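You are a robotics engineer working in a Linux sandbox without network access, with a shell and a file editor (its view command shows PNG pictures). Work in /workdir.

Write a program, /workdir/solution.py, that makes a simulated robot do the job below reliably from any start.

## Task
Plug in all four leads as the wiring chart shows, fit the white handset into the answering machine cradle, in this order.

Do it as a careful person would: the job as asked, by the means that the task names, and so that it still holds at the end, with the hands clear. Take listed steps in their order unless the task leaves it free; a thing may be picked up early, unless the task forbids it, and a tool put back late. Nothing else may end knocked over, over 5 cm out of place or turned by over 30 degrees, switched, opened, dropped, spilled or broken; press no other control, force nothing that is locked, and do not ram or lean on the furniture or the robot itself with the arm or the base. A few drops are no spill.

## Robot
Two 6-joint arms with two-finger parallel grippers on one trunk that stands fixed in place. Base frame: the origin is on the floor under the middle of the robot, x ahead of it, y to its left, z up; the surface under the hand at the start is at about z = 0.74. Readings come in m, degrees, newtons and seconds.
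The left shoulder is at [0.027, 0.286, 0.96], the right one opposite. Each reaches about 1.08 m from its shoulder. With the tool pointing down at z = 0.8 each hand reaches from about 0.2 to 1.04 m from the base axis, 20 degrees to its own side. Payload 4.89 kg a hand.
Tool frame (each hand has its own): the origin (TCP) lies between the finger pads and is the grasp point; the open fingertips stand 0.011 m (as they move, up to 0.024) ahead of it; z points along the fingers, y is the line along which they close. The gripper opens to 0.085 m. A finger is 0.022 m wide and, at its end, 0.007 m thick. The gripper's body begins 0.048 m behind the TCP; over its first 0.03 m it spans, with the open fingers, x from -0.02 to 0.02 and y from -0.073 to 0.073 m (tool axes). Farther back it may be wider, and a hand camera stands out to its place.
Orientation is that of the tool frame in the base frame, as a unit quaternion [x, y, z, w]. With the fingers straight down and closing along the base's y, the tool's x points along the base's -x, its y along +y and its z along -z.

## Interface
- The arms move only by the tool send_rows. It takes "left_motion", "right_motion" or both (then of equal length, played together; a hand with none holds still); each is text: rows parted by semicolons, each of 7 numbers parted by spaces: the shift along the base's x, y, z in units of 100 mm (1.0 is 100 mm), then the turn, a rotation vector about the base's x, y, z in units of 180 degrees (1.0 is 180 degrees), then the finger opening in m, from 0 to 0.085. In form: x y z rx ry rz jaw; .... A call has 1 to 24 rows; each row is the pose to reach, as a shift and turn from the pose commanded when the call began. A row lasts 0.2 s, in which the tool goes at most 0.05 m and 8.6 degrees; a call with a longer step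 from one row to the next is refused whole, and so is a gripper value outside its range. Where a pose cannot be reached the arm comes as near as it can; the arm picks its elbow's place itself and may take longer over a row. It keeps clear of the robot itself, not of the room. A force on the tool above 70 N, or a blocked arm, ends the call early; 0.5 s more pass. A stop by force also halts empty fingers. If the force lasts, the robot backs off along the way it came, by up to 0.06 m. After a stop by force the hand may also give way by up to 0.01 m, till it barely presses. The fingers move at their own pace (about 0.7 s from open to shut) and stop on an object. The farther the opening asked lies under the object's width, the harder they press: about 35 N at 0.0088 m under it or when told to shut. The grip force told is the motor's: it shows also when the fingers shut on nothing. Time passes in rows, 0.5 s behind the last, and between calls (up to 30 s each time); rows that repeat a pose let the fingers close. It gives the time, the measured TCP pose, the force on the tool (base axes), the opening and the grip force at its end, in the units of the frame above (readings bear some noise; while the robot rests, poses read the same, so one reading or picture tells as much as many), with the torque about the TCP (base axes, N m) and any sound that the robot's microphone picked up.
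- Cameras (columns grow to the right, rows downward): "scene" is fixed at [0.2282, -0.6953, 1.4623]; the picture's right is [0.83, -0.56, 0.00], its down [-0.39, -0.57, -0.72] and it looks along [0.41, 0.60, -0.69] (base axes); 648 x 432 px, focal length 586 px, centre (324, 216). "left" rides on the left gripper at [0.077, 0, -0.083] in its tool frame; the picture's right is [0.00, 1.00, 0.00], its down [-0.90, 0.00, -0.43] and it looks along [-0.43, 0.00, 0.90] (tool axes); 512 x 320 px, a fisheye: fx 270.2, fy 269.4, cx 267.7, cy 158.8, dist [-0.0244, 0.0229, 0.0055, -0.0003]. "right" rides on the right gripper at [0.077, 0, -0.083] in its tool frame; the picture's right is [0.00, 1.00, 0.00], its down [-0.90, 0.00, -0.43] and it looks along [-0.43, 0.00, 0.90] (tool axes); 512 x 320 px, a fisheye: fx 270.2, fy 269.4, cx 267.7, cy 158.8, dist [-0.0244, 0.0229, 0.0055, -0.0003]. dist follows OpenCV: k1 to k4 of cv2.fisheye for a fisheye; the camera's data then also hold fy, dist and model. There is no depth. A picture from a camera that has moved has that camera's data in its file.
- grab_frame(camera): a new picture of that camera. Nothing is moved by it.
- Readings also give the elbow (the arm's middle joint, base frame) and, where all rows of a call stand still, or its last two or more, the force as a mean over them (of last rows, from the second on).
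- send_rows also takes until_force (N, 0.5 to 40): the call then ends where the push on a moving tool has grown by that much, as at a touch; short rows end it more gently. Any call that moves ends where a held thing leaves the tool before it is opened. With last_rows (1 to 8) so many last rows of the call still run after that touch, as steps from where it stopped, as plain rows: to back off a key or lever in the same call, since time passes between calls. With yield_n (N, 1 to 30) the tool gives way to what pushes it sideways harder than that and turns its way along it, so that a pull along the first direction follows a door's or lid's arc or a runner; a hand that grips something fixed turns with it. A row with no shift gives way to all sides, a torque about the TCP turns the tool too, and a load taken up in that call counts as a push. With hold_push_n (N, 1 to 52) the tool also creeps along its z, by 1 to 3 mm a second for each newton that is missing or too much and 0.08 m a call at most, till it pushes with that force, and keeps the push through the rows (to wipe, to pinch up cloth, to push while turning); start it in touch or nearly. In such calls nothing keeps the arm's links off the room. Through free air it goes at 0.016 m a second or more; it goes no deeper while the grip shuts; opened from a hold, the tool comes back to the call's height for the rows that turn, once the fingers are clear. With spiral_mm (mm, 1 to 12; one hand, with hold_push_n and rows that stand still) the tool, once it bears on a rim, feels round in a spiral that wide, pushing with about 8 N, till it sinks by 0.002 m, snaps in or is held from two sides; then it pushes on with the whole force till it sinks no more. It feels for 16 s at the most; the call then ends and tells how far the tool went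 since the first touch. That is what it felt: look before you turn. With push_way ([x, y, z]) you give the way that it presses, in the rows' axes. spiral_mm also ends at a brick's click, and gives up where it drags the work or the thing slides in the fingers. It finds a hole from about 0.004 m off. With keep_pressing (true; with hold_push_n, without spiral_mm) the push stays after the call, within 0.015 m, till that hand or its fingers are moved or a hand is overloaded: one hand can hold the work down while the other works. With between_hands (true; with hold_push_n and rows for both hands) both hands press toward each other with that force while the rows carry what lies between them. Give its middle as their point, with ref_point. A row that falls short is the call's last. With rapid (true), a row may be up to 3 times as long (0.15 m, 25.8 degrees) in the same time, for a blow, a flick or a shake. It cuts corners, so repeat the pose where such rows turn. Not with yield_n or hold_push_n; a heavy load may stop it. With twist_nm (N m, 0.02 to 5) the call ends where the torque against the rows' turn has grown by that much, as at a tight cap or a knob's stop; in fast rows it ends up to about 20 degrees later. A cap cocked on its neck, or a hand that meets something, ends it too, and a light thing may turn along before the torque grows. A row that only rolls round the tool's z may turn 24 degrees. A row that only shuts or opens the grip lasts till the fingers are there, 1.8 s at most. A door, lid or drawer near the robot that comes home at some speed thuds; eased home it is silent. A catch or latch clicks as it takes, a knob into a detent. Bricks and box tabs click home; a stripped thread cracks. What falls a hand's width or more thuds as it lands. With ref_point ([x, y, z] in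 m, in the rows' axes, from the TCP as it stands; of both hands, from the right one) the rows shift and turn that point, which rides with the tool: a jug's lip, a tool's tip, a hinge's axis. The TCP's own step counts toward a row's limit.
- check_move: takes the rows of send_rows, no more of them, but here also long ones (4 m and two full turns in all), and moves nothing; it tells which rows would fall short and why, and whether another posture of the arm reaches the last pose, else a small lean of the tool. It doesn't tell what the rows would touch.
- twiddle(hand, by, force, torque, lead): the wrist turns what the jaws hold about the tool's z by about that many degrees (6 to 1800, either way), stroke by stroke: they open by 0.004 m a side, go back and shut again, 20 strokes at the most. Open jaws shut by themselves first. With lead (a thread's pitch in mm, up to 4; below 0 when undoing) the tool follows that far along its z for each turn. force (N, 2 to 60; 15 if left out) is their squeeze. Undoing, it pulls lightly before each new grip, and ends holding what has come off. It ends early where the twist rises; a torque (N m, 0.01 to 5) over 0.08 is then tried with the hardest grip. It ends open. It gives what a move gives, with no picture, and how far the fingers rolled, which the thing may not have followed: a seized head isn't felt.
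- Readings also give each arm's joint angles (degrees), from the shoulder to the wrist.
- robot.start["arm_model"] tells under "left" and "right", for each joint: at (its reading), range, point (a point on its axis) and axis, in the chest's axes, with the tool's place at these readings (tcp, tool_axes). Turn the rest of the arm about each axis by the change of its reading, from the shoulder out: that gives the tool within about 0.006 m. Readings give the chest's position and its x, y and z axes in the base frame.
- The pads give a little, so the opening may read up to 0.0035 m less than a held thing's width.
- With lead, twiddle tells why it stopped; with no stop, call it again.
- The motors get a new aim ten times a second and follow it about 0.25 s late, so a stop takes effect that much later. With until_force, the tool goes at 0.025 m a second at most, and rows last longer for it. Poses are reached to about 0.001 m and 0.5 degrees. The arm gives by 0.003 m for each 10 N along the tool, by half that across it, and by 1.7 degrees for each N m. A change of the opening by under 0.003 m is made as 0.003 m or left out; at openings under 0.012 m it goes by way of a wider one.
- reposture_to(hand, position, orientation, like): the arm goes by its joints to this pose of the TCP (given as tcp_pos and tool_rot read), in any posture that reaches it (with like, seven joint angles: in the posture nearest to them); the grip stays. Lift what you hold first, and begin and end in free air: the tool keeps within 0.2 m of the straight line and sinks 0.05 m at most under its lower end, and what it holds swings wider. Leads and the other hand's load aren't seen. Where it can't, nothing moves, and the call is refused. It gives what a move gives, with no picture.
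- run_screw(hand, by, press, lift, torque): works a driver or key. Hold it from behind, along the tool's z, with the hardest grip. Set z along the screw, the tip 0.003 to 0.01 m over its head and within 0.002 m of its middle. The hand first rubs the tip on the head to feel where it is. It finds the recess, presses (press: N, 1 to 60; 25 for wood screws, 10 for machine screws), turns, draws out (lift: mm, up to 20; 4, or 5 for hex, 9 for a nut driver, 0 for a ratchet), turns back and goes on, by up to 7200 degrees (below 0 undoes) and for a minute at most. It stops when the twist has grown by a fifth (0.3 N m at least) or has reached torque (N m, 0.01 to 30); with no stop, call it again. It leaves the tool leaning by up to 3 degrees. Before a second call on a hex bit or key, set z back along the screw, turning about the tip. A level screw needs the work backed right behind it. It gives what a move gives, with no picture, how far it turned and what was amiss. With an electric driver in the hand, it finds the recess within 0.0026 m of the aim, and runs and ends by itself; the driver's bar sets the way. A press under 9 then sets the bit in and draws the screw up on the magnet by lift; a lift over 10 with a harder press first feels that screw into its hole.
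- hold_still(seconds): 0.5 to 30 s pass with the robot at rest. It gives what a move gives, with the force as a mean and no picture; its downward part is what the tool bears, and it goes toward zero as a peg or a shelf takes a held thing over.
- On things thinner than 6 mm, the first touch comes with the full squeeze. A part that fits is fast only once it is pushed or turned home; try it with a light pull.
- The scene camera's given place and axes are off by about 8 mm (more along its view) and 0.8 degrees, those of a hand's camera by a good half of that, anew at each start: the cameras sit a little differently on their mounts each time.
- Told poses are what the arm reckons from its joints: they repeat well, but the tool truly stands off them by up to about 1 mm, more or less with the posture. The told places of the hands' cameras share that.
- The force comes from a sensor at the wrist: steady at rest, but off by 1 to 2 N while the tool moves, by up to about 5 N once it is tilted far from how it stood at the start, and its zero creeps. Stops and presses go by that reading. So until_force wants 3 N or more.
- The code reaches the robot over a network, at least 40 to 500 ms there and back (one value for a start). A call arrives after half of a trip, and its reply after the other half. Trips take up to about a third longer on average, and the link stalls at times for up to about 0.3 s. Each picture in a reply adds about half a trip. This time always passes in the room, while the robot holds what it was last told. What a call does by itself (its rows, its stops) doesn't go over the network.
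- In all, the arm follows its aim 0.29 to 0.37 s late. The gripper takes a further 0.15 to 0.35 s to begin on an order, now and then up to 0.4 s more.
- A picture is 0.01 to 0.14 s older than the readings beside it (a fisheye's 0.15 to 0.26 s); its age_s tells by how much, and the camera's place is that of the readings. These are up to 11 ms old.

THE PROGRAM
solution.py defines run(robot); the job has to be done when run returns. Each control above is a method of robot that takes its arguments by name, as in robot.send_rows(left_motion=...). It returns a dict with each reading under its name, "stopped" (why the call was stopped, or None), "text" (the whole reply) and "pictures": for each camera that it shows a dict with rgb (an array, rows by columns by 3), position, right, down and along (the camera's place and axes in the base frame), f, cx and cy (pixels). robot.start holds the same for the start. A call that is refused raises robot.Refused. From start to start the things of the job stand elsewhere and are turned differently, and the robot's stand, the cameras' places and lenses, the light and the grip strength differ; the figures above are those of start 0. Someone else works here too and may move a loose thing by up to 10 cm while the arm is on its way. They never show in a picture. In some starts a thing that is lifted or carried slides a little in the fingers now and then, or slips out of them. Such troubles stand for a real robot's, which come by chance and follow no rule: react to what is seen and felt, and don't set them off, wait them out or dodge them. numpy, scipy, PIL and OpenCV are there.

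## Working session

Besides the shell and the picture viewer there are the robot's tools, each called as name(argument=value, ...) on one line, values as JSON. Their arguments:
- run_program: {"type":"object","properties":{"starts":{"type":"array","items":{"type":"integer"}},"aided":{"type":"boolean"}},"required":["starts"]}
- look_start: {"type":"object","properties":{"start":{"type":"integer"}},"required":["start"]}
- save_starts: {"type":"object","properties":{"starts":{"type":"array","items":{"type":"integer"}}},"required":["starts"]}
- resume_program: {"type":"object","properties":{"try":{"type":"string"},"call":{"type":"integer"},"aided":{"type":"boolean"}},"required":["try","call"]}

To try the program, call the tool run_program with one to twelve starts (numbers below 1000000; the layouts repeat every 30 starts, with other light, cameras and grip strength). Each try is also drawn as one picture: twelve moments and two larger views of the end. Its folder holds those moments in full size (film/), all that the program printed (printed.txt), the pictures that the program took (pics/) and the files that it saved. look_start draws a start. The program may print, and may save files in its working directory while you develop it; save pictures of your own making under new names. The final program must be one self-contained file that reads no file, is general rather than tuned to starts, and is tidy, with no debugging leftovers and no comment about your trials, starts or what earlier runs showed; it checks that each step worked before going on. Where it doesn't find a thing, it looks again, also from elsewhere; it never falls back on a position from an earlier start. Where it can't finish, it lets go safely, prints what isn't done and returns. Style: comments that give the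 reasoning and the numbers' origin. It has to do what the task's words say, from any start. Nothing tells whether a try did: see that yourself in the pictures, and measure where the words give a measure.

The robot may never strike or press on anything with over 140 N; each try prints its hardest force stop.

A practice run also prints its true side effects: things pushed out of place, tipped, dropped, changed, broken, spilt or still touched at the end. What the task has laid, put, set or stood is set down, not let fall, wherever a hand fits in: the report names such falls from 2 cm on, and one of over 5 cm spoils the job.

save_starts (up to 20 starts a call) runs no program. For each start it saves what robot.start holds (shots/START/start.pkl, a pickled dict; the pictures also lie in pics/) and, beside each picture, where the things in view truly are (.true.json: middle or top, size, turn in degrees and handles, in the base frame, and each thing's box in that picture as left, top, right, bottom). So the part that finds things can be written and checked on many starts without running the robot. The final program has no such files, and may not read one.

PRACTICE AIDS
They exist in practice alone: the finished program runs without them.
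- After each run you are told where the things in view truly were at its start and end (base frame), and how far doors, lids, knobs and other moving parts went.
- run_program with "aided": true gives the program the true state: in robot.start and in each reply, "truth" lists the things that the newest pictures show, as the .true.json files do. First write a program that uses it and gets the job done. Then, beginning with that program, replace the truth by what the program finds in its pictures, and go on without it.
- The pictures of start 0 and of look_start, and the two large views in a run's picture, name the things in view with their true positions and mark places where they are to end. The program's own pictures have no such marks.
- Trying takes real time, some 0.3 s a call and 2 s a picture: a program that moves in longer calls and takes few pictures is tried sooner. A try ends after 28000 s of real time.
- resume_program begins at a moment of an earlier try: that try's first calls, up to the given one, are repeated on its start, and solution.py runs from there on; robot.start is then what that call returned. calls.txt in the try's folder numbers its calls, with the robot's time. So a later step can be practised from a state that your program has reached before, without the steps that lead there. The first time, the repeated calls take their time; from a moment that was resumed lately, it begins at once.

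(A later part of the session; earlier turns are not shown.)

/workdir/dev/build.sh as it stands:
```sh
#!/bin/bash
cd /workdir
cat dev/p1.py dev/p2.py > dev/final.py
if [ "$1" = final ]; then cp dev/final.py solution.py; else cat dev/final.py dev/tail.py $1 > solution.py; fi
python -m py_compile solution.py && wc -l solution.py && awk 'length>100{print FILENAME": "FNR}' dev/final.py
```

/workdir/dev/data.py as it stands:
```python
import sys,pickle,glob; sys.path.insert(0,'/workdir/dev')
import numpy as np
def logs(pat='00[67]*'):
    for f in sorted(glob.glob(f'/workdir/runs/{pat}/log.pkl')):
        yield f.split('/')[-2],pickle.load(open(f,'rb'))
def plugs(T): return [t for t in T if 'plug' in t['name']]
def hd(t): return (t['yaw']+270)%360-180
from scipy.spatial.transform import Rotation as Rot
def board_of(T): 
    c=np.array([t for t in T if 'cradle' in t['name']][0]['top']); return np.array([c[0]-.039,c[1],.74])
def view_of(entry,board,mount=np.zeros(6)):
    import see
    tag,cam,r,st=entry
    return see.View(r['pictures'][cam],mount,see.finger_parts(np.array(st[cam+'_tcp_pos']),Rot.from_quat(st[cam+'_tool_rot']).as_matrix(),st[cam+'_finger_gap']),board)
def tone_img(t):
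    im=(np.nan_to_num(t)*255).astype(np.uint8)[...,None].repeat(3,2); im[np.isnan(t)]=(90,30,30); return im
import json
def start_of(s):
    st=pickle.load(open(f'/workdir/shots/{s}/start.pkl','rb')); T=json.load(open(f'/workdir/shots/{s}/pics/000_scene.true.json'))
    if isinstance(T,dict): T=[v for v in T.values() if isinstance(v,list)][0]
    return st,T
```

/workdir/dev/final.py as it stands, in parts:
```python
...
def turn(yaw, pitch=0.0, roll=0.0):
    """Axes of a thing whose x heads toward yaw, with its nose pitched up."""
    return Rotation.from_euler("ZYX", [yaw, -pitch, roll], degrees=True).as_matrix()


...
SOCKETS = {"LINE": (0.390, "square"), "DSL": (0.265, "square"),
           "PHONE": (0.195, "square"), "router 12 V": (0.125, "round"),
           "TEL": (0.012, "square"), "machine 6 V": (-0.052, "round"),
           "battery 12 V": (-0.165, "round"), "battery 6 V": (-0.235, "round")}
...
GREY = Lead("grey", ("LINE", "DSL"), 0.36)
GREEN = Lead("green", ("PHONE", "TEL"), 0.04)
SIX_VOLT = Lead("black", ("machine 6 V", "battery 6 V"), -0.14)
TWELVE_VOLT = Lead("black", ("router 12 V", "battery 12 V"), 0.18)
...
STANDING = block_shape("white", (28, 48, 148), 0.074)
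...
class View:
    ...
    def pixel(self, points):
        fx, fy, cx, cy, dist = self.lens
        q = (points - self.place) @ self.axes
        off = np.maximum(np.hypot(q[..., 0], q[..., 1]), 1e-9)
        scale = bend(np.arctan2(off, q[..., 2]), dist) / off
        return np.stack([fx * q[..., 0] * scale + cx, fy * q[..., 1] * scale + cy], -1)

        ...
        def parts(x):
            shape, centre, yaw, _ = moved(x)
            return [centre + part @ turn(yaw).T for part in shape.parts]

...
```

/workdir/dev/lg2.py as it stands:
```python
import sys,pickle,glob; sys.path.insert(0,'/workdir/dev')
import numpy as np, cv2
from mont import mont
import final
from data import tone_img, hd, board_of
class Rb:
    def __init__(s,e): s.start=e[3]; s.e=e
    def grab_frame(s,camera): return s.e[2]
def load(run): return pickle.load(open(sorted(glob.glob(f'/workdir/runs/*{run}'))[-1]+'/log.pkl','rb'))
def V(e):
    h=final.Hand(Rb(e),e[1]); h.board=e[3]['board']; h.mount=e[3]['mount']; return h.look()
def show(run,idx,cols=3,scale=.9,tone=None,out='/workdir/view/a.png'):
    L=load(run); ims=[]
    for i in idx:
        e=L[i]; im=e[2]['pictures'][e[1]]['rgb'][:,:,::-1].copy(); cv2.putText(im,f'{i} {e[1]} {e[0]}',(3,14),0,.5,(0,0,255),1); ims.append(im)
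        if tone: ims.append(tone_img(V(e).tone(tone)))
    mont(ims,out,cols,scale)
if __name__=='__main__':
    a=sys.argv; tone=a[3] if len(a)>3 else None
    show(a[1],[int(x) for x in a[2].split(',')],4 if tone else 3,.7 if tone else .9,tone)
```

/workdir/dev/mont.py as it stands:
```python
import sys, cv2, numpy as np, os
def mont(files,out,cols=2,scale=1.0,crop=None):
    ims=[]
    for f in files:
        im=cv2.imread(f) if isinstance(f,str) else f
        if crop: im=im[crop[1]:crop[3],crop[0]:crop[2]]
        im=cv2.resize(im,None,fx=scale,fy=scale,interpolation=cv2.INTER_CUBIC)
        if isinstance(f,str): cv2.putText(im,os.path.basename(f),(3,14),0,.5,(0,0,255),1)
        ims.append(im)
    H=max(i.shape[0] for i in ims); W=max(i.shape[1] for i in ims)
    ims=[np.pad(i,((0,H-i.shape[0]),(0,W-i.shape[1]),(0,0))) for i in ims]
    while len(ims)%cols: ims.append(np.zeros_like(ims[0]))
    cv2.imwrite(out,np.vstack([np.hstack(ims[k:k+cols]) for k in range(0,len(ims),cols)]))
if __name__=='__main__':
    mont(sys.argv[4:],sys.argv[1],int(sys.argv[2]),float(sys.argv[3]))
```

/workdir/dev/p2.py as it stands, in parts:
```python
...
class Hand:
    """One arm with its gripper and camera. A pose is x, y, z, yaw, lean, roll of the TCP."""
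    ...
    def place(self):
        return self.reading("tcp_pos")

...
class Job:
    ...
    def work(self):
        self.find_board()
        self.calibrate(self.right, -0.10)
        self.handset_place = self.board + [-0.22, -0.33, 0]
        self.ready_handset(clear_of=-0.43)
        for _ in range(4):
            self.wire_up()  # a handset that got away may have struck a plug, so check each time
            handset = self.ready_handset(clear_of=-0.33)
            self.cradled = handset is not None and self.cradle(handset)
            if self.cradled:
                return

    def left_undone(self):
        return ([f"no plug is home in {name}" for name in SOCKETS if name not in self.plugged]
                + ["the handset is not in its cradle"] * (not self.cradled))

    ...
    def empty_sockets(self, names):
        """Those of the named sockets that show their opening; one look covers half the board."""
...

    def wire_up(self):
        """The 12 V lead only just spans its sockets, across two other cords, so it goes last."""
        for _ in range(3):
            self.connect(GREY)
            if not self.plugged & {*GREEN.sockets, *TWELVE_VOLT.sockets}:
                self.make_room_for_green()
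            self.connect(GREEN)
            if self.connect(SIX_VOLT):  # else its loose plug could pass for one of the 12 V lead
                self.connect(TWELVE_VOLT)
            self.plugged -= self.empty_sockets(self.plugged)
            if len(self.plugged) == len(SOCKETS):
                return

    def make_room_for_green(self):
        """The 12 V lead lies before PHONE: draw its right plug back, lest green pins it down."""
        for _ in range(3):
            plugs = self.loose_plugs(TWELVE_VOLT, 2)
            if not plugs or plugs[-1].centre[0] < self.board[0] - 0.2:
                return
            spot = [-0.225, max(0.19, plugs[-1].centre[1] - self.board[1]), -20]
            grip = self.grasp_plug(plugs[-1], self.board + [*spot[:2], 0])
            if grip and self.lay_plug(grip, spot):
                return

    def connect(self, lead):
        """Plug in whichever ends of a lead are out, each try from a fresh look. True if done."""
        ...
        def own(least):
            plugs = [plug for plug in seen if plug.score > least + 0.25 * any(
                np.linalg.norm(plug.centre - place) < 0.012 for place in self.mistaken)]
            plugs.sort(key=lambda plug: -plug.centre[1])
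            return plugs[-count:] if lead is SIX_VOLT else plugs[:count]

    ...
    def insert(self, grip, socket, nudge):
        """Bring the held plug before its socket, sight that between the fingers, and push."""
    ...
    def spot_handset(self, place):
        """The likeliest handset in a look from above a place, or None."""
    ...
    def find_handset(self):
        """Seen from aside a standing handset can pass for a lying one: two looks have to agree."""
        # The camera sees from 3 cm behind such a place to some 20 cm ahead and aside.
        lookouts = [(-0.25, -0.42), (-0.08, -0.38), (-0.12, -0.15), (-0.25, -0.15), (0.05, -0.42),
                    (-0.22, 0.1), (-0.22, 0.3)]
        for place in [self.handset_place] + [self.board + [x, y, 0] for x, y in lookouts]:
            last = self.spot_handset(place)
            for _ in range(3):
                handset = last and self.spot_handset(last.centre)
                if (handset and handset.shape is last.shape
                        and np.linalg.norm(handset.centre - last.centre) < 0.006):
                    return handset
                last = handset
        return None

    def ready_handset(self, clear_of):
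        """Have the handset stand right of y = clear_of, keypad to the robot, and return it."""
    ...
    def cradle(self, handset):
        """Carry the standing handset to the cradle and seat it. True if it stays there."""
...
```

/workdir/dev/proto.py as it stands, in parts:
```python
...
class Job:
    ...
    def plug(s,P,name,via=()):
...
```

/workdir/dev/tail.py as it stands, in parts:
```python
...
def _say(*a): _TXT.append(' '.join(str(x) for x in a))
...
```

View /workdir/view/a.png

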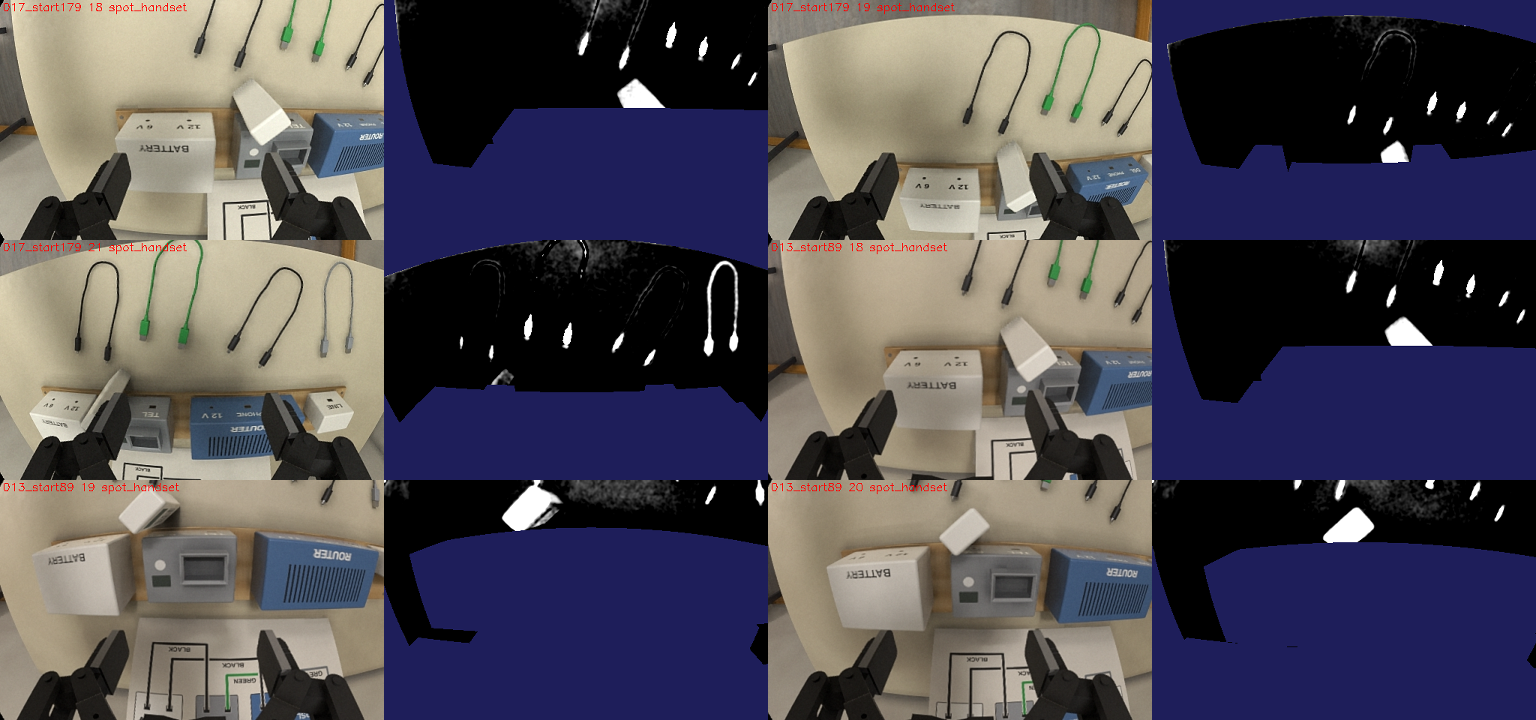

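```bash
cd /workdir; cat > dev/cover.py <<'E'
import sys; sys.path.insert(0,'/workdir/dev')
from lg2 import *; from final import *
L=load('013_start89'); e=L[18]; v0=V(e); tcp0=np.array(e[3]['right_tcp_pos']); b=v0.board; del L
xs=np.arange(-.28,.121,.02); ys=np.arange(-.54,.561,.02)
def legal(x,y): return x<-.025 or y<-.31
def cov(place,shape=STANDING):
    d=np.array([b[0]+place[0]+.055,b[1]+place[1],1.0])-tcp0
    v=V(e); v.place=v.place+d; v.fingers=[f+d for f in v.fingers]
    bare=v.bare.astype(np.uint8); out=np.zeros((len(xs),len(ys)))
    for i,x in enumerate(xs):
        for j,y in enumerate(ys):
            if abs(y-place[1])>.22 or abs(x-place[0])>.22: continue
            c=b+[x,y,shape.height]; u=v.pixel(c)
            if not(0<u[0]<511 and 0<u[1]<319) or not bare[int(u[1]),int(u[0])]: continue
            fr=[]
            for yaw in (0,90):
                h=cv2.convexHull(v.pixel(c+shape.parts[0]@turn(yaw).T).astype(np.float32)); m=np.zeros_like(bare); cv2.fillConvexPoly(m,h.astype(np.int32),1)
                fr.append((m&bare).sum()/cv2.contourArea(h))
            out[i,j]=min(fr)
    return out
def show(C):
    for i,x in list(enumerate(xs))[::-1]:
        print(f'{x:5.2f}',''.join(' ' if not legal(x,y) else str(min(9,int(C[i,j]*10))) for j,y in enumerate(ys)))
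    print('     ',''.join('|' if abs(round(y*100))%10==0 else ' ' for y in ys),' (-.5 ... +.5)')
if __name__=='__main__':
    old=[(-.22,-.33),(-0.25, -0.42), (-0.08, -0.38), (-0.12, -0.15), (-0.25, -0.15), (0.05, -0.42),(-0.22, 0.1), (-0.22, 0.3)]
    show(np.max([cov(p) for p in old],0))
    new=[(x,y) for y in (-.4,-.15,.1,.35) for x in (-.25,-.12,-.02)]+[(.07,-.42)]
    show(np.max([cov(p) for p in new],0))
    show(cov((-.12,-.15)))
E
python dev/cover.py
```

```text
 0.12 058999999998                                            
 0.10 057999999996                                            
 0.08 057999999976                                            
 0.06 057999999987                                            
 0.04 057999999997                                            
 0.02 057999999997                                            
 0.00 046899999999                                            
-0.02 046899999999                                            
-0.04 04689999999999866774444444455550000000000000000000045000
-0.06 04689999999999999997677777778884444444444444444000567000
-0.08 05689999999999999999999999999996666655666666665556899000
-0.10 05789999999999999999999999999998888877788887787779999000
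-0.12 05899999999999999999999999999999999999999999999899999000
-0.14 05899999999999999999999999999999999999999999999999999000
-0.16 05899999999999999999999999999999999999999999999999999000
-0.18 05899999999999999999999999999999999999999999999999999000
-0.20 05799999999999999999999999999999999999999999999999999000
-0.22 05799999999999999999999999999999999999999999999999999000
-0.24 05799999999999999999999999999999999999999999999999999000
-0.26 05799999999999999999999999999999999999899997888889999000
-0.28 03566666677777777666666677777775555555555554445555555000
        |    |    |    |    |    |    |    |    |    |    |     (-.5 ... +.5)
 0.12 057999999998                                            
 0.10 057999999997                                            
 0.08 057999999997                                            
 0.06 057999999997                                            
 0.04 057999999987                                            
 0.02 047999999998                                            
 0.00 046999999999                                            
-0.02 047999999999                                            
-0.04 04799999999999999999999999999999999999999999999999999999
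-0.06 04799999999999999987799999999998779999999998777899999999
-0.08 04799999999999999999999999999999999999999999999999999999
-0.10 04699999999999999999999999999999999999999999999999999999
-0.12 04699999999999999999999999999999999999999999999999999999
-0.14 04799999999999999999999999999999999999999999999999999999
-0.16 04799999999999999999999999999999999999999999999999999999
-0.18 04799999999999999999999999999999999999999999999999999999
-0.20 04799999999999999999999999999999999999999999999999999999
-0.22 04799999999999999999999999999999999999999999999999999999
-0.24 04699999999999999999999999999999999999999999999999999999
-0.26 04689999999999999999999999999999999999999999999999999999
-0.28 03466666677777777766677777777776667777777776666667777776
        |    |    |    |    |    |    |    |    |    |    |     (-.5 ... +.5)
 0.12 000000000000                                            
 0.10 000000000000                                            
 0.08 000000000000                                            
 0.06 000000000400                                            
 0.04 000000000750                                            
 0.02 000000000986                                            
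 0.00 000000000999                                            
-0.02 000000000999                                            
-0.04 00000000099999865444444444455550000000000000000000000000
-0.06 00000000099999987777677777778880000000000000000000000000
-0.08 00000000099999999999999999999990000000000000000000000000
-0.10 00000000099999999999999999999990000000000000000000000000
-0.12 00000000099999999999999999999990000000000000000000000000
-0.14 00000000099999999999999999999990000000000000000000000000
-0.16 00000000099999999887778899999990000000000000000000000000
-0.18 00000000099987665544444556678990000000000000000000000000
-0.20 00000000076540000000000000000560000000000000000000000000
-0.22 00000000000000000000000000000000000000000000000000000000
-0.24 00000000000000000000000000000000000000000000000000000000
-0.26 00000000000000000000000000000000000000000000000000000000
-0.28 00000000000000000000000000000000000000000000000000000000
        |    |    |    |    |    |    |    |    |    |    |     (-.5 ... +.5)
```

```bash
cd /workdir; python - <<'E'
p='dev/p2.py'; s=open(p).read()
old=s[s.index('        self.ready_handset(clear_of=-0.43)\n'):s.index('    def left_undone')]
new='''        for attempt in range(6):
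            self.ready_handset(clear_of=-0.43)
            # The leads are checked each time: a handset that got away may have struck a plug.
            # Only if they still seem unfinished after three rounds does the handset go in anyway.
            if self.wire_up() or attempt >= 2:
                handset = self.ready_handset(clear_of=-0.33)
                self.cradled = handset is not None and self.cradle(handset)
            if self.cradled:
                return

'''
s=s.replace(old,new)
old=s[s.index('    def wire_up'):s.index('    def make_room_for_green')]
new='''    def wire_up(self):
        """Connect what is still loose. True if no socket is left empty."""
        self.connect(GREY)
        if not self.plugged & {*GREEN.sockets, *TWELVE_VOLT.sockets}:
            self.make_room_for_green()
        self.connect(GREEN)
        # The 12 V lead only just spans its sockets, across two other cords, so it goes last;
        # and it waits for the 6 V lead, whose loose plug could pass for one of its own.
        if self.connect(SIX_VOLT):
            self.connect(TWELVE_VOLT)
        self.plugged -= self.empty_sockets(self.plugged)
        return len(self.plugged) == len(SOCKETS)

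'''
s=s.replace(old,new)
old=s[s.index('        # The camera sees from 3 cm behind such a place'):s.index('            last = self.spot_handset(place)')]
new='''        # The camera sees from 5 cm behind such a place to some 20 cm ahead and aside. Close to
        # the devices, a handset shows against the bare table only from right above.
        lookouts = [(x, y) for y in (-0.42, -0.15, 0.12) for x in (-0.12, -0.02, -0.25)]
        lookouts.insert(2, (0.07, -0.42))  # beside the board
        for place in [self.handset_place] + [self.board + [x, y, 0] for x, y in lookouts]:
'''
s=s.replace(old,new)
open(p,'w').write(s)
E
dev/build.sh; cat dev/hook_base.py dev/hook_a.py; grep -n 'cradle \[' -A32 runs/017_start153/trace.txt | cut -c1-190 | head -50
```

```text
1184 solution.py

def _restore(robot, lb, rb, lm, rm, plugged, hand='right', hs=(-0.12, -0.46)):
    job = Job(robot)
    job.left.board, job.right.board, job.left.mount, job.right.mount = map(np.array, (lb, rb, lm, rm))
    job.board = job.right.board; job.plugged = set(plugged); job.hand = getattr(job, hand)
    job.handset_place = job.board + [*hs, 0]; robot.b = job.board + [0.001, 0, 0]
    return job
def _scene(robot, name=None):
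    r = robot.r.grab_frame(camera='scene'); robot.T = r.get('truth'); robot.dump()
    if name: cv2.imwrite(name + '.png', r['pictures']['scene']['rgb'][:, :, ::-1])
def _run(robot):
    job = _restore(robot, [0.7963,0.0543,0.7411],[0.7957,0.0551,0.7399],[0.0011,-0.0036,0.0011,-0.0037,0.008,-0.0026],[0.0004,0.0084,0.0086,-0.0059,-0.0059,-0.0013], ['LINE','DSL','PHONE','TEL'])
    plugs = job.loose_plugs(SIX_VOLT, 2)
    grip = job.grasp_plug(plugs[-1], job.board + [-0.1, -0.3, 0])
    for y in (-0.2, -0.26, -0.30, -0.33, -0.36, -0.39, -0.42):
        ok = job.carry_plug(grip, [(-0.26, y, -70)], 0.79); _scene(robot, f'y{-y}')
        if not ok: break
    job.carry_plug(grip, [(-0.2, -0.3, -20)], 0.80)
    job.carry_plug(grip, [(-0.058, -0.235, 0)], 0.83) and job.insert(grip, 'battery 6 V', 0)
    job.connect(SIX_VOLT)
    job.loose_plugs(TWELVE_VOLT, 2)
465:>> cradle [stand(-0.1192,-0.4603,-1,s0.97)]
466->> grasp_handset [stand(-0.1192,-0.4603,-1,s0.97),[0.6016,-0.4046,0.872,-0.701,25,0],0.048]
467-    c261 t616.5 r grasp_handset [-0.0644 -0.4608  0.94  ] -1 0 F [0.0, 0.5, -0.1] gap 0.0851 
468-    c262 pic62 grasp_handset
469-    c263 t619.1 r grasp_handset [-0.1247 -0.4599  0.9308] -1 25 F [0.0, 0.6, 0.4] gap 0.0745 
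470-    c264 t622.6 r grasp_handset [-0.1241 -0.4599  0.8721] -1 25 F [0.1, 0.5, 0.7] gap 0.0738 
471-    c265 t625.3 r grasp_handset [-0.1241 -0.4599  0.8723] -1 25 F [0.4, 0.2, 1.2] gap 0.0479 
472-<< grasp_handset True
473-    c266 pic63 cradle
474:    c267 t627.7 r cradle [-0.1241 -0.4609  0.9763] -1 25 F [0.1, 0.1, -0.2] gap 0.0199 ['stopped in row 5 (right hand): the held thing left the tool']
475-    c268 pic64 locate
476-      T whi(-0.119,-0.464,0.814,-2,0)
477-<< follow_front [[0.6318, -0.4069, 0.9162],pitch-4.5,0.52184474]
478:    c269 t631.3 r cradle [-0.1197 -0.4597  0.9203] -1 25 F [-0.1, 1.1, 0.7] gap 0.0 
479-    c270 t633.6 r set_down [-0.1198 -0.4599  0.92  ] -1 25 F [0.2, 0.8, 1.0] gap 0.0851 
480-<< cradle False
481->> connect [LINE]
482-<< connect True
483->> connect [PHONE]
484-<< connect True
485->> connect [machine 6 V]
486-<< connect True
487->> connect [router 12 V]
488-<< connect True
489->> empty_sockets [{'TEL', 'LINE', 'battery 6 V', 'PHONE', 'DSL', 'router 12 V', 'machine 6 V', 'battery 12 V'}]
490-    c271 t636.5 r retire [-0.3962 -0.5345  1.1003] -0 0 F [0.5, 0.3, -0.2] gap 0.0851 
491-    c272 t639.8 l empty_sockets [-0.1199  0.2598  0.9497] 0 15 F [0.4, 0.0, -0.2] gap 0.0851 
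492-    c273 pic65 empty_sockets
493-    c274 t643.9 l empty_sockets [-0.1204 -0.1099  0.9501] -0 15 F [1.0, -0.1, -0.6] gap 0.0851 
494-    c275 pic66 empty_sockets
495-<< empty_sockets set()
496->> ready_handset []
497->> find_handset []
498-    c276 t649.9 l retire [-0.3951  0.4249  1.0993] -0 0 F [0.7, -1.1, -0.6] gap 0.0851 
499-    c277 t653.1 r spot_handset [-0.0638 -0.4603  0.9997] -0 0 F [-0.1, 1.0, 0.4] gap 0.0851 
500-    c278 pic67 spot_handset
501-<< find [stand(-0.1182,-0.4644,-2,s0.97)]
502-<< find [flat(-0.1028,-0.4981,-90,s0.52),flat(-0.1096,-0.4390,-105,s0.28)]
503-<< find [edge(-0.0963,-0.4377,73,s0.28),edge(-0.1058,-0.5064,-91,s0.12)]
504-<< spot_handset stand(-0.1182,-0.4644,-2,s0.97)
505-    c279 t656.0 r spot_handset [-0.0637 -0.4646  0.9999] -0 0 F [-0.3, 1.2, 0.1] gap 0.0851 
506-    c280 pic68 spot_handset
507-<< find [stand(-0.1180,-0.4642,-2,s0.97)]
508-<< find [flat(-0.1009,-0.4885,-98,s0.33),flat(-0.1098,-0.4359,-104,s0.26)]
509-<< find [edge(-0.1088,-0.4342,-78,s0.27)]
510-<< spot_handset stand(-0.1180,-0.4642,-2,s0.97)
--
517:>> cradle [stand(-0.1180,-0.4642,-2,s0.97)]
518->> grasp_handset [stand(-0.1180,-0.4642,-2,s0.97),[0.6028,-0.4084,0.872,-1.724,25,0],0.048]
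519-    c283 t662.7 r grasp_handset [-0.0628 -0.466   0.9398] -2 0 F [-0.2, 0.4, 0.4] gap 0.0851 
```

```bash
cd /workdir; cat > dev/hook_hs.py <<'E'

_go = Hand.go
def _drop_go(self, *way, **k):
    if _sys._getframe(1).f_code.co_name == 'cradle' and len(way) == 2 and not _J.get('dropped'):
        _J['dropped'] = True
        rng = np.random.default_rng(int(abs(self.board.sum() * 1e9)) % 2**31); f = rng.uniform(0.4, 2)
        a = np.array(self.aim); b = np.r_[way[0], a[3:]]; c = np.array(way[1])
        _go(self, *([a + f * (b - a)] if f < 1 else [b, b + (f - 1) * (c - b)]), step=0.03)
        _say('DROP', f); print('DROP', round(f, 2)); _go(self, jaw=0.06, rest=1); _go(self, self.aim[:3] + [0, 0, 0.03]); _go(self, jaw=0, rest=2)
        return False
    return _go(self, *way, **k)
Hand.go = _drop_go
E
dev/build.sh dev/hook_hs.py; rm -rf runs/017_start1[5-7][1-8]/pics
```

```text
1196 solution.py
```

run_program(starts=[179,209,180,184,185,187,190,192,195,199,202,206], aided=true)

```text
start 179: the program ran to its end; ended at 791 s after 376 calls; force stops 0; side effects: none; picture: runs/018_start179/film.png
truly, at the start (base frame, m): grey lead middle [0.577, 0.227, 0.743]; grey plug middle [0.675, 0.278, 0.746], turned -82.0 degrees; grey plug middle [0.686, 0.207, 0.746], turned -82.0 degrees; green lead middle [0.559, -0.093, 0.743]; green plug middle [0.668, -0.082, 0.746], turned -104.0 degrees; green plug middle [0.652, -0.152, 0.746], turned -104.0 degrees; black lead middle [0.605, 0.086, 0.743]; black plug middle [0.713, 0.073, 0.746], turned -116.0 degrees; black plug middle [0.681, 0.009, 0.746], turned -116.0 degrees; black lead middle [0.591, -0.238, 0.743]; black plug middle [0.7, -0.236, 0.746], turned -108.0 degrees; black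 plug middle [0.677, -0.304, 0.746], turned -108.0 degrees; white handset middle [0.759, -0.22, 0.814], turned 131.0 degrees; answering machine cradle top [0.836, -0.157, 0.824], turned -90.0 degrees
truly, at the end (base frame, m): grey lead middle [0.685, 0.171, 0.766]; grey plug middle [0.784, 0.233, 0.788], turned -90.0 degrees; grey plug middle [0.784, 0.108, 0.788], turned -90.0 degrees; green lead middle [0.692, -0.053, 0.765]; green plug middle [0.784, 0.039, 0.788], turned -90.0 degrees; green plug middle [0.784, -0.144, 0.787], turned -90.0 degrees; black lead middle [0.721, -0.176, 0.779]; black plug middle [0.782, -0.031, 0.787], turned -91.0 degrees; black plug middle [0.782, -0.321, 0.788], turned -91.0 degrees; black lead middle [0.691, -0.3, 0.764]; black plug middle [0.782, -0.209, 0.788], turned -90.0 degrees; black plug middle [0.782, -0.391, 0.788], turned -90.0 degrees; white handset middle [0.837, -0.157, 0.898], turned -90.0 degrees; answering machine cradle top [0.836, -0.157, 0.824], turned -90.0 degrees
DROP 0.81
All leads and the handset are in.
real 824 cpu 25 sim 790.4 pics 98 {'grasp_plug': 9, 'insert': 8, 'lay_plug': 1, 'park': 2, 'cradle': 2} ['279:_drop_go:heard: thud', '302:_drop_go:heard: thud', '302:_drop_go:stopped in row 7 (right hand): the held thing left the tool']

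start 209: the program ran to its end; ended at 863 s after 392 calls; force stops 0; side effects: none; picture: runs/018_start209/film.png
truly, at the start (base frame, m): grey lead middle [0.577, 0.227, 0.743]; grey plug middle [0.675, 0.278, 0.746], turned -82.0 degrees; grey plug middle [0.686, 0.207, 0.746], turned -82.0 degrees; green lead middle [0.559, -0.093, 0.743]; green plug middle [0.668, -0.082, 0.746], turned -104.0 degrees; green plug middle [0.652, -0.152, 0.746], turned -104.0 degrees; black lead middle [0.605, 0.086, 0.743]; black plug middle [0.713, 0.073, 0.746], turned -116.0 degrees; black plug middle [0.681, 0.009, 0.746], turned -116.0 degrees; black lead middle [0.591, -0.238, 0.743]; black plug middle [0.7, -0.236, 0.746], turned -108.0 degrees; black plug middle [0.677, -0.304, 0.746], turned -108.0 degrees; white handset middle [0.759, -0.22, 0.814], turned 131.0 degrees; answering machine cradle top [0.836, -0.157, 0.824], turned -90.0 degrees
truly, at the end (base frame, m): grey lead middle [0.685, 0.171, 0.766]; grey plug middle [0.784, 0.233, 0.788], turned -90.0 degrees; grey plug middle [0.784, 0.108, 0.788], turned -90.0 degrees; green lead middle [0.692, -0.053, 0.765]; green plug middle [0.784, 0.039, 0.788], turned -90.0 degrees; green plug middle [0.784, -0.144, 0.788], turned -90.0 degrees; black lead middle [0.721, -0.176, 0.78]; black plug middle [0.782, -0.031, 0.787], turned -91.0 degrees; black plug middle [0.782, -0.321, 0.788], turned -91.0 degrees; black lead middle [0.692, -0.298, 0.762]; black plug middle [0.782, -0.208, 0.787], turned -90.0 degrees; black plug middle [0.782, -0.391, 0.787], turned -91.0 degrees; white handset middle [0.836, -0.157, 0.898], turned -90.0 degrees; answering machine cradle top [0.836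, -0.157, 0.824], turned -90.0 degrees
DROP 1.48
All leads and the handset are in.
real 887 cpu 25 sim 862.6 pics 102 {'grasp_plug': 9, 'insert': 8, 'lay_plug': 1, 'park': 2, 'cradle': 2} ['279:_drop_go:heard: thud']

start 180: the program ran to its end; ended at 4885 s after 2288 calls; force stops 0; side effects: none; picture: runs/018_start180/film.png
truly, at the start (base frame, m): grey lead middle [0.512, 0.328, 0.742]; grey plug middle [0.616, 0.291, 0.746], turned -128.0 degrees; grey plug middle [0.571, 0.235, 0.746], turned -128.0 degrees; green lead middle [0.57, -0.11, 0.743]; green plug middle [0.644, -0.029, 0.746], turned -61.0 degrees; green plug middle [0.678, -0.092, 0.746], turned -61.0 degrees; black lead middle [0.582, 0.064, 0.743]; black plug middle [0.677, 0.118, 0.746], turned -79.0 degrees; black plug middle [0.69, 0.048, 0.746], turned -80.0 degrees; black lead middle [0.61, -0.194, 0.743]; black plug middle [0.706, -0.143, 0.746], turned -82.0 degrees; black plug middle [0.717, -0.214, 0.746], turned -82.0 degrees; white handset middle [0.589, -0.467, 0.814], turned -33.0 degrees; answering machine cradle top [0.836, -0.086, 0.824], turned -90.0 degrees
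truly, at the end (base frame, m): grey lead middle [0.685, 0.241, 0.765]; grey plug middle [0.784, 0.304, 0.788], turned -90.0 degrees; grey plug middle [0.784, 0.179, 0.788], turned -90.0 degrees; green lead middle [0.691, 0.017, 0.765]; green plug middle [0.784, 0.109, 0.788], turned -90.0 degrees; green plug middle [0.784, -0.074, 0.788], turned -90.0 degrees; black lead middle [0.718, -0.108, 0.781]; black plug middle [0.782, 0.038, 0.788], turned -88.0 degrees; black plug middle [0.781, -0.25, 0.788], turned -93.0 degrees; black lead middle [0.692, -0.228, 0.763]; black plug middle [0.782, -0.137, 0.787], turned -92.0 degrees; black plug middle [0.782, -0.321, 0.788], turned -90.0 degrees; white handset middle [0.738, -0.189, 0.779], turned 11.0 degrees; answering machine cradle top [0.836, -0.086, 0.824], turned -90.0 degrees
DROP 1.82
Not done: the handset is not in its cradle
real 3881 cpu 217 sim 4885.2 pics 906 {'grasp_plug': 9, 'insert': 8, 'lay_plug': 1, 'park': 1, 'cradle': 1} []

start 184: the program ran to its end; ended at 758 s after 380 calls; force stops 0; side effects: none; picture: runs/018_start184/film.png
truly, at the start (base frame, m): grey lead middle [0.513, 0.491, 0.743]; grey plug middle [0.618, 0.46, 0.746], turned -125.0 degrees; grey plug middle [0.577, 0.401, 0.746], turned -125.0 degrees; green lead middle [0.557, 0.072, 0.743]; green plug middle [0.667, 0.084, 0.746], turned -103.0 degrees; green plug middle [0.651, 0.014, 0.746], turned -103.0 degrees; black lead middle [0.535, 0.278, 0.743]; black plug middle [0.626, 0.337, 0.746], turned -77.0 degrees; black plug middle [0.643, 0.267, 0.746], turned -77.0 degrees; black lead middle [0.511, -0.103, 0.743]; black plug middle [0.603, -0.044, 0.746], turned -77.0 degrees; black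 plug middle [0.619, -0.114, 0.746], turned -77.0 degrees; white handset middle [0.511, -0.295, 0.814], turned -19.0 degrees; answering machine cradle top [0.765, 0.056, 0.824], turned -90.0 degrees
truly, at the end (base frame, m): grey lead middle [0.614, 0.384, 0.767]; grey plug middle [0.713, 0.446, 0.788], turned -90.0 degrees; grey plug middle [0.713, 0.321, 0.788], turned -90.0 degrees; green lead middle [0.621, 0.159, 0.765]; green plug middle [0.713, 0.25, 0.788], turned -90.0 degrees; green plug middle [0.713, 0.068, 0.788], turned -90.0 degrees; black lead middle [0.651, 0.032, 0.779]; black plug middle [0.711, 0.181, 0.788], turned -91.0 degrees; black plug middle [0.711, -0.109, 0.788], turned -92.0 degrees; black lead middle [0.628, -0.109, 0.762]; black plug middle [0.711, 0.003, 0.788], turned -87.0 degrees; black plug middle [0.711, -0.181, 0.788], turned -86.0 degrees; white handset middle [0.765, 0.056, 0.898], turned -90.0 degrees; answering machine cradle top [0.765, 0.056, 0.824], turned -90.0 degrees
DROP 1.95
All leads and the handset are in.
real 824 cpu 28 sim 758.2 pics 103 {'grasp_plug': 9, 'insert': 8, 'lay_plug': 1, 'park': 3, 'cradle': 2} ['276:_drop_go:heard: thud', '303:_drop_go:stopped in row 15 (right hand): the held thing left the tool']

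start 185: the program ran to its end; ended at 626 s after 308 calls; force stops 0; side effects: none; picture: runs/018_start185/film.png
truly, at the start (base frame, m): grey lead middle [0.437, 0.421, 0.743]; grey plug middle [0.543, 0.392, 0.746], turned -124.0 degrees; grey plug middle [0.503, 0.332, 0.746], turned -124.0 degrees; green lead middle [0.512, 0.064, 0.743]; green plug middle [0.621, 0.087, 0.746], turned -98.0 degrees; green plug middle [0.61, 0.016, 0.746], turned -98.0 degrees; black lead middle [0.481, 0.151, 0.743]; black plug middle [0.567, 0.216, 0.746], turned -70.0 degrees; black plug middle [0.591, 0.149, 0.746], turned -72.0 degrees; black lead middle [0.51, -0.102, 0.743]; black plug middle [0.616, -0.125, 0.746], turned -122.0 degrees; black plug middle [0.577, -0.186, 0.746], turned -122.0 degrees; white handset middle [0.485, -0.268, 0.814], turned -155.0 degrees; answering machine cradle top [0.73, 0.02, 0.824], turned -90.0 degrees
truly, at the end (base frame, m): grey lead middle [0.579, 0.348, 0.766]; grey plug middle [0.678, 0.41, 0.788], turned -90.0 degrees; grey plug middle [0.678, 0.285, 0.788], turned -90.0 degrees; green lead middle [0.586, 0.123, 0.765]; green plug middle [0.678, 0.215, 0.788], turned -90.0 degrees; green plug middle [0.678, 0.032, 0.788], turned -90.0 degrees; black lead middle [0.615, 0.001, 0.78]; black plug middle [0.676, 0.145, 0.787], turned -90.0 degrees; black plug middle [0.676, -0.144, 0.788], turned -91.0 degrees; black lead middle [0.585, -0.123, 0.764]; black plug middle [0.676, -0.032, 0.787], turned -90.0 degrees; black plug middle [0.676, -0.215, 0.788], turned -90.0 degrees; white handset middle [0.73, 0.02, 0.898], turned -90.0 degrees; answering machine cradle top [0.73, 0.02, 0.824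], turned -90.0 degrees
DROP 0.41
All leads and the handset are in.
real 684 cpu 21 sim 626.2 pics 78 {'grasp_plug': 9, 'insert': 8, 'lay_plug': 1, 'park': 1, 'cradle': 2} []

start 187: the program ran to its end; ended at 825 s after 400 calls; force stops 0; side effects: none; picture: runs/018_start187/film.png
truly, at the start (base frame, m): grey lead middle [0.587, 0.344, 0.743]; grey plug middle [0.697, 0.35, 0.746], turned -106.0 degrees; grey plug middle [0.678, 0.281, 0.746], turned -106.0 degrees; green lead middle [0.642, -0.023, 0.743]; green plug middle [0.731, 0.042, 0.746], turned -73.0 degrees; green plug middle [0.753, -0.027, 0.746], turned -73.0 degrees; black lead middle [0.601, 0.11, 0.743]; black plug middle [0.686, 0.177, 0.746], turned -71.0 degrees; black plug middle [0.709, 0.109, 0.746], turned -71.0 degrees; black lead middle [0.612, -0.25, 0.743]; black plug middle [0.678, -0.164, 0.746], turned -57.0 degrees; black plug middle [0.717, -0.224, 0.746], turned -57.0 degrees; white handset middle [0.771, -0.338, 0.814], turned -162.0 degrees; answering machine cradle top [0.871, -0.051, 0.824], turned -90.0 degrees
truly, at the end (base frame, m): grey lead middle [0.72, 0.277, 0.766]; grey plug middle [0.819, 0.339, 0.788], turned -90.0 degrees; grey plug middle [0.819, 0.214, 0.788], turned -90.0 degrees; green lead middle [0.727, 0.053, 0.765]; green plug middle [0.819, 0.144, 0.788], turned -90.0 degrees; green plug middle [0.819, -0.039, 0.788], turned -90.0 degrees; black lead middle [0.754, -0.07, 0.777]; black plug middle [0.817, 0.074, 0.788], turned -88.0 degrees; black plug middle [0.817, -0.215, 0.787], turned -92.0 degrees; black lead middle [0.727, -0.195, 0.764]; black plug middle [0.817, -0.103, 0.787], turned -90.0 degrees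; black plug middle [0.817, -0.285, 0.788], turned -90.0 degrees; white handset middle [0.87, -0.05, 0.898], turned -90.0 degrees; answering machine cradle top [0.871, -0.051, 0.824], turned -90.0 degrees
DROP 1.7
All leads and the handset are in.
real 864 cpu 28 sim 825.0 pics 104 {'grasp_plug': 9, 'insert': 8, 'lay_plug': 1, 'park': 2, 'cradle': 2} []

start 190: the program ran to its end; ended at 834 s after 405 calls; force stops 0; side effects: none; picture: runs/018_start190/film.png
truly, at the start (base frame, m): grey lead middle [0.525, 0.344, 0.743]; grey plug middle [0.625, 0.392, 0.746], turned -83.0 degrees; grey plug middle [0.633, 0.32, 0.746], turned -83.0 degrees; green lead middle [0.549, 0.024, 0.743]; green plug middle [0.653, 0.059, 0.746], turned -91.0 degrees; green plug middle [0.652, -0.013, 0.746], turned -91.0 degrees; black lead middle [0.595, 0.146, 0.743]; black plug middle [0.671, 0.224, 0.746], turned -64.0 degrees; black plug middle [0.703, 0.159, 0.746], turned -64.0 degrees; black lead middle [0.589, -0.078, 0.743]; black plug middle [0.698, -0.078, 0.746], turned -110.0 degrees; black plug middle [0.674, -0.146, 0.746], turned -110.0 degrees; white handset middle [0.676, -0.262, 0.814], turned 63.0 degrees; answering machine cradle top [0.8, 0.02, 0.824], turned -90.0 degrees
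truly, at the end (base frame, m): grey lead middle [0.65, 0.348, 0.766]; grey plug middle [0.748, 0.41, 0.788], turned -90.0 degrees; grey plug middle [0.749, 0.285, 0.788], turned -90.0 degrees; green lead middle [0.656, 0.124, 0.764]; green plug middle [0.748, 0.215, 0.788], turned -90.0 degrees; green plug middle [0.748, 0.032, 0.788], turned -90.0 degrees; black lead middle [0.684, -0.001, 0.778]; black plug middle [0.746, 0.144, 0.788], turned -87.0 degrees; black plug middle [0.747, -0.145, 0.788], turned -91.0 degrees; black lead middle [0.657, -0.124, 0.762]; black plug middle [0.746, -0.032, 0.787], turned -90.0 degrees; black plug middle [0.747, -0.215, 0.788], turned -91.0 degrees; white handset middle [0.8, 0.02, 0.898], turned -90.0 degrees; answering machine cradle top [0.8, 0.02, 0.824], turned -90.0 degrees
DROP 1.85
All leads and the handset are in.
real 869 cpu 26 sim 833.8 pics 106 {'grasp_plug': 9, 'insert': 8, 'lay_plug': 1, 'park': 2, 'cradle': 2} []

start 192: the program ran to its end; ended at 594 s after 306 calls; force stops 0; side effects: none; picture: runs/018_start192/film.png
truly, at the start (base frame, m): grey lead middle [0.475, 0.332, 0.743]; grey plug middle [0.539, 0.422, 0.746], turned -54.0 degrees; grey plug middle [0.581, 0.363, 0.746], turned -54.0 degrees; green lead middle [0.445, 0.087, 0.743]; green plug middle [0.556, 0.078, 0.746], turned -113.0 degrees; green plug middle [0.525, 0.013, 0.746], turned -114.0 degrees; black lead middle [0.438, 0.188, 0.743]; black plug middle [0.532, 0.248, 0.746], turned -71.0 degrees; black plug middle [0.542, 0.177, 0.746], turned -76.0 degrees; black lead middle [0.358, -0.103, 0.741]; black plug middle [0.465, -0.084, 0.746], turned -100.0 degrees; black plug middle [0.454,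 -0.155, 0.746], turned -100.0 degrees; white handset middle [0.512, -0.355, 0.814], turned 71.0 degrees; answering machine cradle top [0.694, -0.015, 0.824], turned -90.0 degrees
truly, at the end (base frame, m): grey lead middle [0.544, 0.312, 0.766]; grey plug middle [0.642, 0.375, 0.788], turned -90.0 degrees; grey plug middle [0.642, 0.25, 0.788], turned -90.0 degrees; green lead middle [0.55, 0.088, 0.765]; green plug middle [0.642, 0.18, 0.788], turned -90.0 degrees; green plug middle [0.642, -0.003, 0.788], turned -90.0 degrees; black lead middle [0.579, -0.034, 0.779]; black plug middle [0.641, 0.11, 0.788], turned -90.0 degrees; black plug middle [0.64, -0.18, 0.787], turned -91.0 degrees; black lead middle [0.55, -0.158, 0.764]; black plug middle [0.64, -0.067, 0.788], turned -90.0 degrees; black plug middle [0.64, -0.25, 0.787], turned -90.0 degrees; white handset middle [0.694, -0.015, 0.898], turned -90.0 degrees; answering machine cradle top [0.694, -0.015, 0.824], turned -90.0 degrees
DROP 0.69
All leads and the handset are in.
real 664 cpu 20 sim 593.7 pics 78 {'grasp_plug': 9, 'insert': 8, 'lay_plug': 1, 'park': 1, 'cradle': 2} []

start 195: the program ran to its end; ended at 1369 s after 550 calls; force stops 1, the hardest at 84 N; side effects: none; picture: runs/018_start195/film.png
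truly, at the start (base frame, m): grey lead middle [0.531, 0.521, 0.743]; grey plug middle [0.639, 0.502, 0.746], turned -119.0 degrees; grey plug middle [0.604, 0.439, 0.746], turned -119.0 degrees; green lead middle [0.533, 0.137, 0.743]; green plug middle [0.641, 0.157, 0.746], turned -98.0 degrees; green plug middle [0.631, 0.086, 0.746], turned -98.0 degrees; black lead middle [0.563, 0.222, 0.743]; black plug middle [0.652, 0.284, 0.746], turned -74.0 degrees; black plug middle [0.671, 0.215, 0.746], turned -74.0 degrees; black lead middle [0.536, -0.068, 0.743]; black plug middle [0.597, 0.022, 0.746], turned -54.0 degrees; black plug middle [0.64, -0.036, 0.746], turned -54.0 degrees; white handset middle [0.68, -0.318, 0.814], turned -84.0 degrees; answering machine cradle top [0.8, 0.091, 0.824], turned -90.0 degrees
truly, at the end (base frame, m): grey lead middle [0.65, 0.418, 0.766]; grey plug middle [0.749, 0.481, 0.788], turned -90.0 degrees; grey plug middle [0.748, 0.356, 0.788], turned -90.0 degrees; green lead middle [0.67, 0.184, 0.773]; green plug middle [0.748, 0.286, 0.788], turned -89.0 degrees; green plug middle [0.747, 0.104, 0.787], turned -92.0 degrees; black lead middle [0.692, 0.07, 0.795]; black plug middle [0.745, 0.216, 0.787], turned -89.0 degrees; black plug middle [0.745, -0.075, 0.787], turned -87.0 degrees; black lead middle [0.656, -0.053, 0.764]; black plug middle [0.746, 0.039, 0.787], turned -89.0 degrees; black plug middle [0.747, -0.144, 0.788], turned -91.0 degrees; white handset middle [0.8, 0.091, 0.898], turned -90.0 degrees; answering machine cradle top [0.8, 0.091, 0.824], turned -90.0 degrees
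DROP 1.97
All leads and the handset are in.
real 1472 cpu 32 sim 1368.6 pics 139 {'grasp_plug': 15, 'insert': 9, 'lay_plug': 6, 'park': 1, 'cradle': 2} ['270:_drop_go:heard: thud', '322:_drop_go:stopped in row 8 (right hand): the force on the tool passed its limit ', '323:_drop_go:heard: pop']

start 199: the program ran to its end; ended at 3272 s after 1344 calls; force stops 0; side effects: none; picture: runs/018_start199/film.png
truly, at the start (base frame, m): grey lead middle [0.455, 0.272, 0.74]; grey plug middle [0.562, 0.245, 0.746], turned -123.0 degrees; grey plug middle [0.522, 0.185, 0.746], turned -123.0 degrees; green lead middle [0.553, -0.177, 0.743]; green plug middle [0.625, -0.102, 0.746], turned -56.0 degrees; green plug middle [0.666, -0.161, 0.746], turned -56.0 degrees; black lead middle [0.546, 0.055, 0.743]; black plug middle [0.654, 0.042, 0.746], turned -116.0 degrees; black plug middle [0.622, -0.023, 0.746], turned -116.0 degrees; black lead middle [0.525, -0.267, 0.743]; black plug middle [0.606, -0.194, 0.746], turned -67.0 degrees; black plug middle [0.634, -0.26, 0.746], turned -67.0 degrees; white handset middle [0.781, -0.492, 0.814], turned 161.0 degrees; answering machine cradle top [0.8, -0.121, 0.824], turned -90.0 degrees
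truly, at the end (base frame, m): grey lead middle [0.65, 0.206, 0.765]; grey plug middle [0.748, 0.269, 0.788], turned -90.0 degrees; grey plug middle [0.748, 0.144, 0.788], turned -90.0 degrees; green lead middle [0.657, -0.01, 0.765]; green plug middle [0.748, 0.074, 0.788], turned -90.0 degrees; green plug middle [0.748, -0.109, 0.788], turned -90.0 degrees; black lead middle [0.685, -0.141, 0.78]; black plug middle [0.747, 0.004, 0.788], turned -90.0 degrees; black plug middle [0.747, -0.286, 0.788], turned -91.0 degrees; black lead middle [0.656, -0.264, 0.765]; black plug middle [0.747, -0.173, 0.788], turned -90.0 degrees; black plug middle [0.746, -0.356, 0.788], turned -90.0 degrees; white handset middle [0.756, -0.466, 0.754], turned -101.0 degrees; answering machine cradle top [0.8, -0.121, 0.824], turned -90.0 degrees
DROP 1.29
Not done: the handset is not in its cradle
real 2608 cpu 109 sim 3271.3 pics 475 {'grasp_plug': 9, 'insert': 8, 'lay_plug': 1, 'park': 1, 'cradle': 1} ['269:_drop_go:heard: thud']

start 202: the program ran to its end; ended at 2006 s after 1041 calls; force stops 0; side effects: none; picture: runs/018_start202/film.png
truly, at the start (base frame, m): grey lead middle [0.46, 0.323, 0.743]; grey plug middle [0.532, 0.406, 0.746], turned -60.0 degrees; grey plug middle [0.568, 0.344, 0.746], turned -60.0 degrees; green lead middle [0.464, 0.144, 0.743]; green plug middle [0.574, 0.143, 0.746], turned -110.0 degrees; green plug middle [0.55, 0.075, 0.746], turned -110.0 degrees; black lead middle [0.508, 0.23, 0.743]; black plug middle [0.608, 0.271, 0.746], turned -87.0 degrees; black plug middle [0.612, 0.199, 0.746], turned -87.0 degrees; black lead middle [0.484, -0.193, 0.743]; black plug middle [0.581, -0.143, 0.746], turned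 -82.0 degrees; black plug middle [0.59, -0.214, 0.746], turned -82.0 degrees; white handset middle [0.719, -0.388, 0.814], turned 32.0 degrees; answering machine cradle top [0.73, 0.02, 0.824], turned -90.0 degrees
truly, at the end (base frame, m): grey lead middle [0.579, 0.348, 0.766]; grey plug middle [0.678, 0.41, 0.788], turned -90.0 degrees; grey plug middle [0.678, 0.285, 0.788], turned -90.0 degrees; green lead middle [0.585, 0.123, 0.768]; green plug middle [0.678, 0.215, 0.788], turned -90.0 degrees; green plug middle [0.678, 0.032, 0.788], turned -90.0 degrees; black lead middle [0.486, 0.314, 0.743]; black plug middle [0.604, 0.271, 0.746], turned -119.0 degrees; black plug middle [0.489, 0.201, 0.746], turned -157.0 degrees; black lead middle [0.576, -0.158, 0.755]; black plug middle [0.67, -0.081, 0.75], turned -80.0 degrees; black plug middle [0.676, -0.214, 0.788], turned -91.0 degrees; white handset middle [0.729, 0.021, 0.898], turned -90.0 degrees; answering machine cradle top [0.73, 0.02, 0.824], turned -90.0 degrees
DROP 1.75
Not done: no plug is home in router 12 V; no plug is home in machine 6 V; no plug is home in battery 12 V
real 2257 cpu 49 sim 2005.7 pics 211 {'grasp_plug': 32, 'insert': 31, 'lay_plug': 27, 'park': 2, 'cradle': 2} ['903:_drop_go:heard: thud']

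start 206: the program ran to its end; ended at 819 s after 395 calls; force stops 0; side effects: none; picture: runs/018_start206/film.png
truly, at the start (base frame, m): grey lead middle [0.465, 0.336, 0.743]; grey plug middle [0.558, 0.396, 0.746], turned -76.0 degrees; grey plug middle [0.575, 0.326, 0.746], turned -76.0 degrees; green lead middle [0.536, -0.005, 0.743]; green plug middle [0.641, -0.037, 0.746], turned -126.0 degrees; green plug middle [0.599, -0.095, 0.746], turned -126.0 degrees; black lead middle [0.508, 0.237, 0.743]; black plug middle [0.616, 0.243, 0.746], turned -106.0 degrees; black plug middle [0.597, 0.174, 0.746], turned -106.0 degrees; black lead middle [0.514, -0.24, 0.743]; black plug middle [0.59, -0.163, 0.746], turned -64.0 degrees; black plug middle [0.621, -0.227, 0.746], turned -64.0 degrees; white handset middle [0.732, -0.413, 0.814], turned 60.0 degrees; answering machine cradle top [0.73, -0.05, 0.824], turned -90.0 degrees
truly, at the end (base frame, m): grey lead middle [0.579, 0.277, 0.766]; grey plug middle [0.678, 0.34, 0.788], turned -90.0 degrees; grey plug middle [0.678, 0.214, 0.788], turned -90.0 degrees; green lead middle [0.585, 0.053, 0.764]; green plug middle [0.678, 0.144, 0.788], turned -90.0 degrees; green plug middle [0.678, -0.039, 0.787], turned -90.0 degrees; black lead middle [0.612, -0.071, 0.777]; black plug middle [0.676, 0.073, 0.788], turned -87.0 degrees; black plug middle [0.675, -0.215, 0.787], turned -92.0 degrees; black lead middle [0.586, -0.195, 0.764]; black plug middle [0.676, -0.103, 0.788], turned -90.0 degrees; black plug middle [0.676, -0.286, 0.788], turned -90.0 degrees; white handset middle [0.729, -0.051, 0.898], turned -90.0 degrees; answering machine cradle top [0.73, -0.05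, 0.824], turned -90.0 degrees
DROP 1.71
All leads and the handset are in.
real 872 cpu 26 sim 819.0 pics 102 {'grasp_plug': 9, 'insert': 8, 'lay_plug': 1, 'park': 2, 'cradle': 2} ['272:_drop_go:heard: thud']
```

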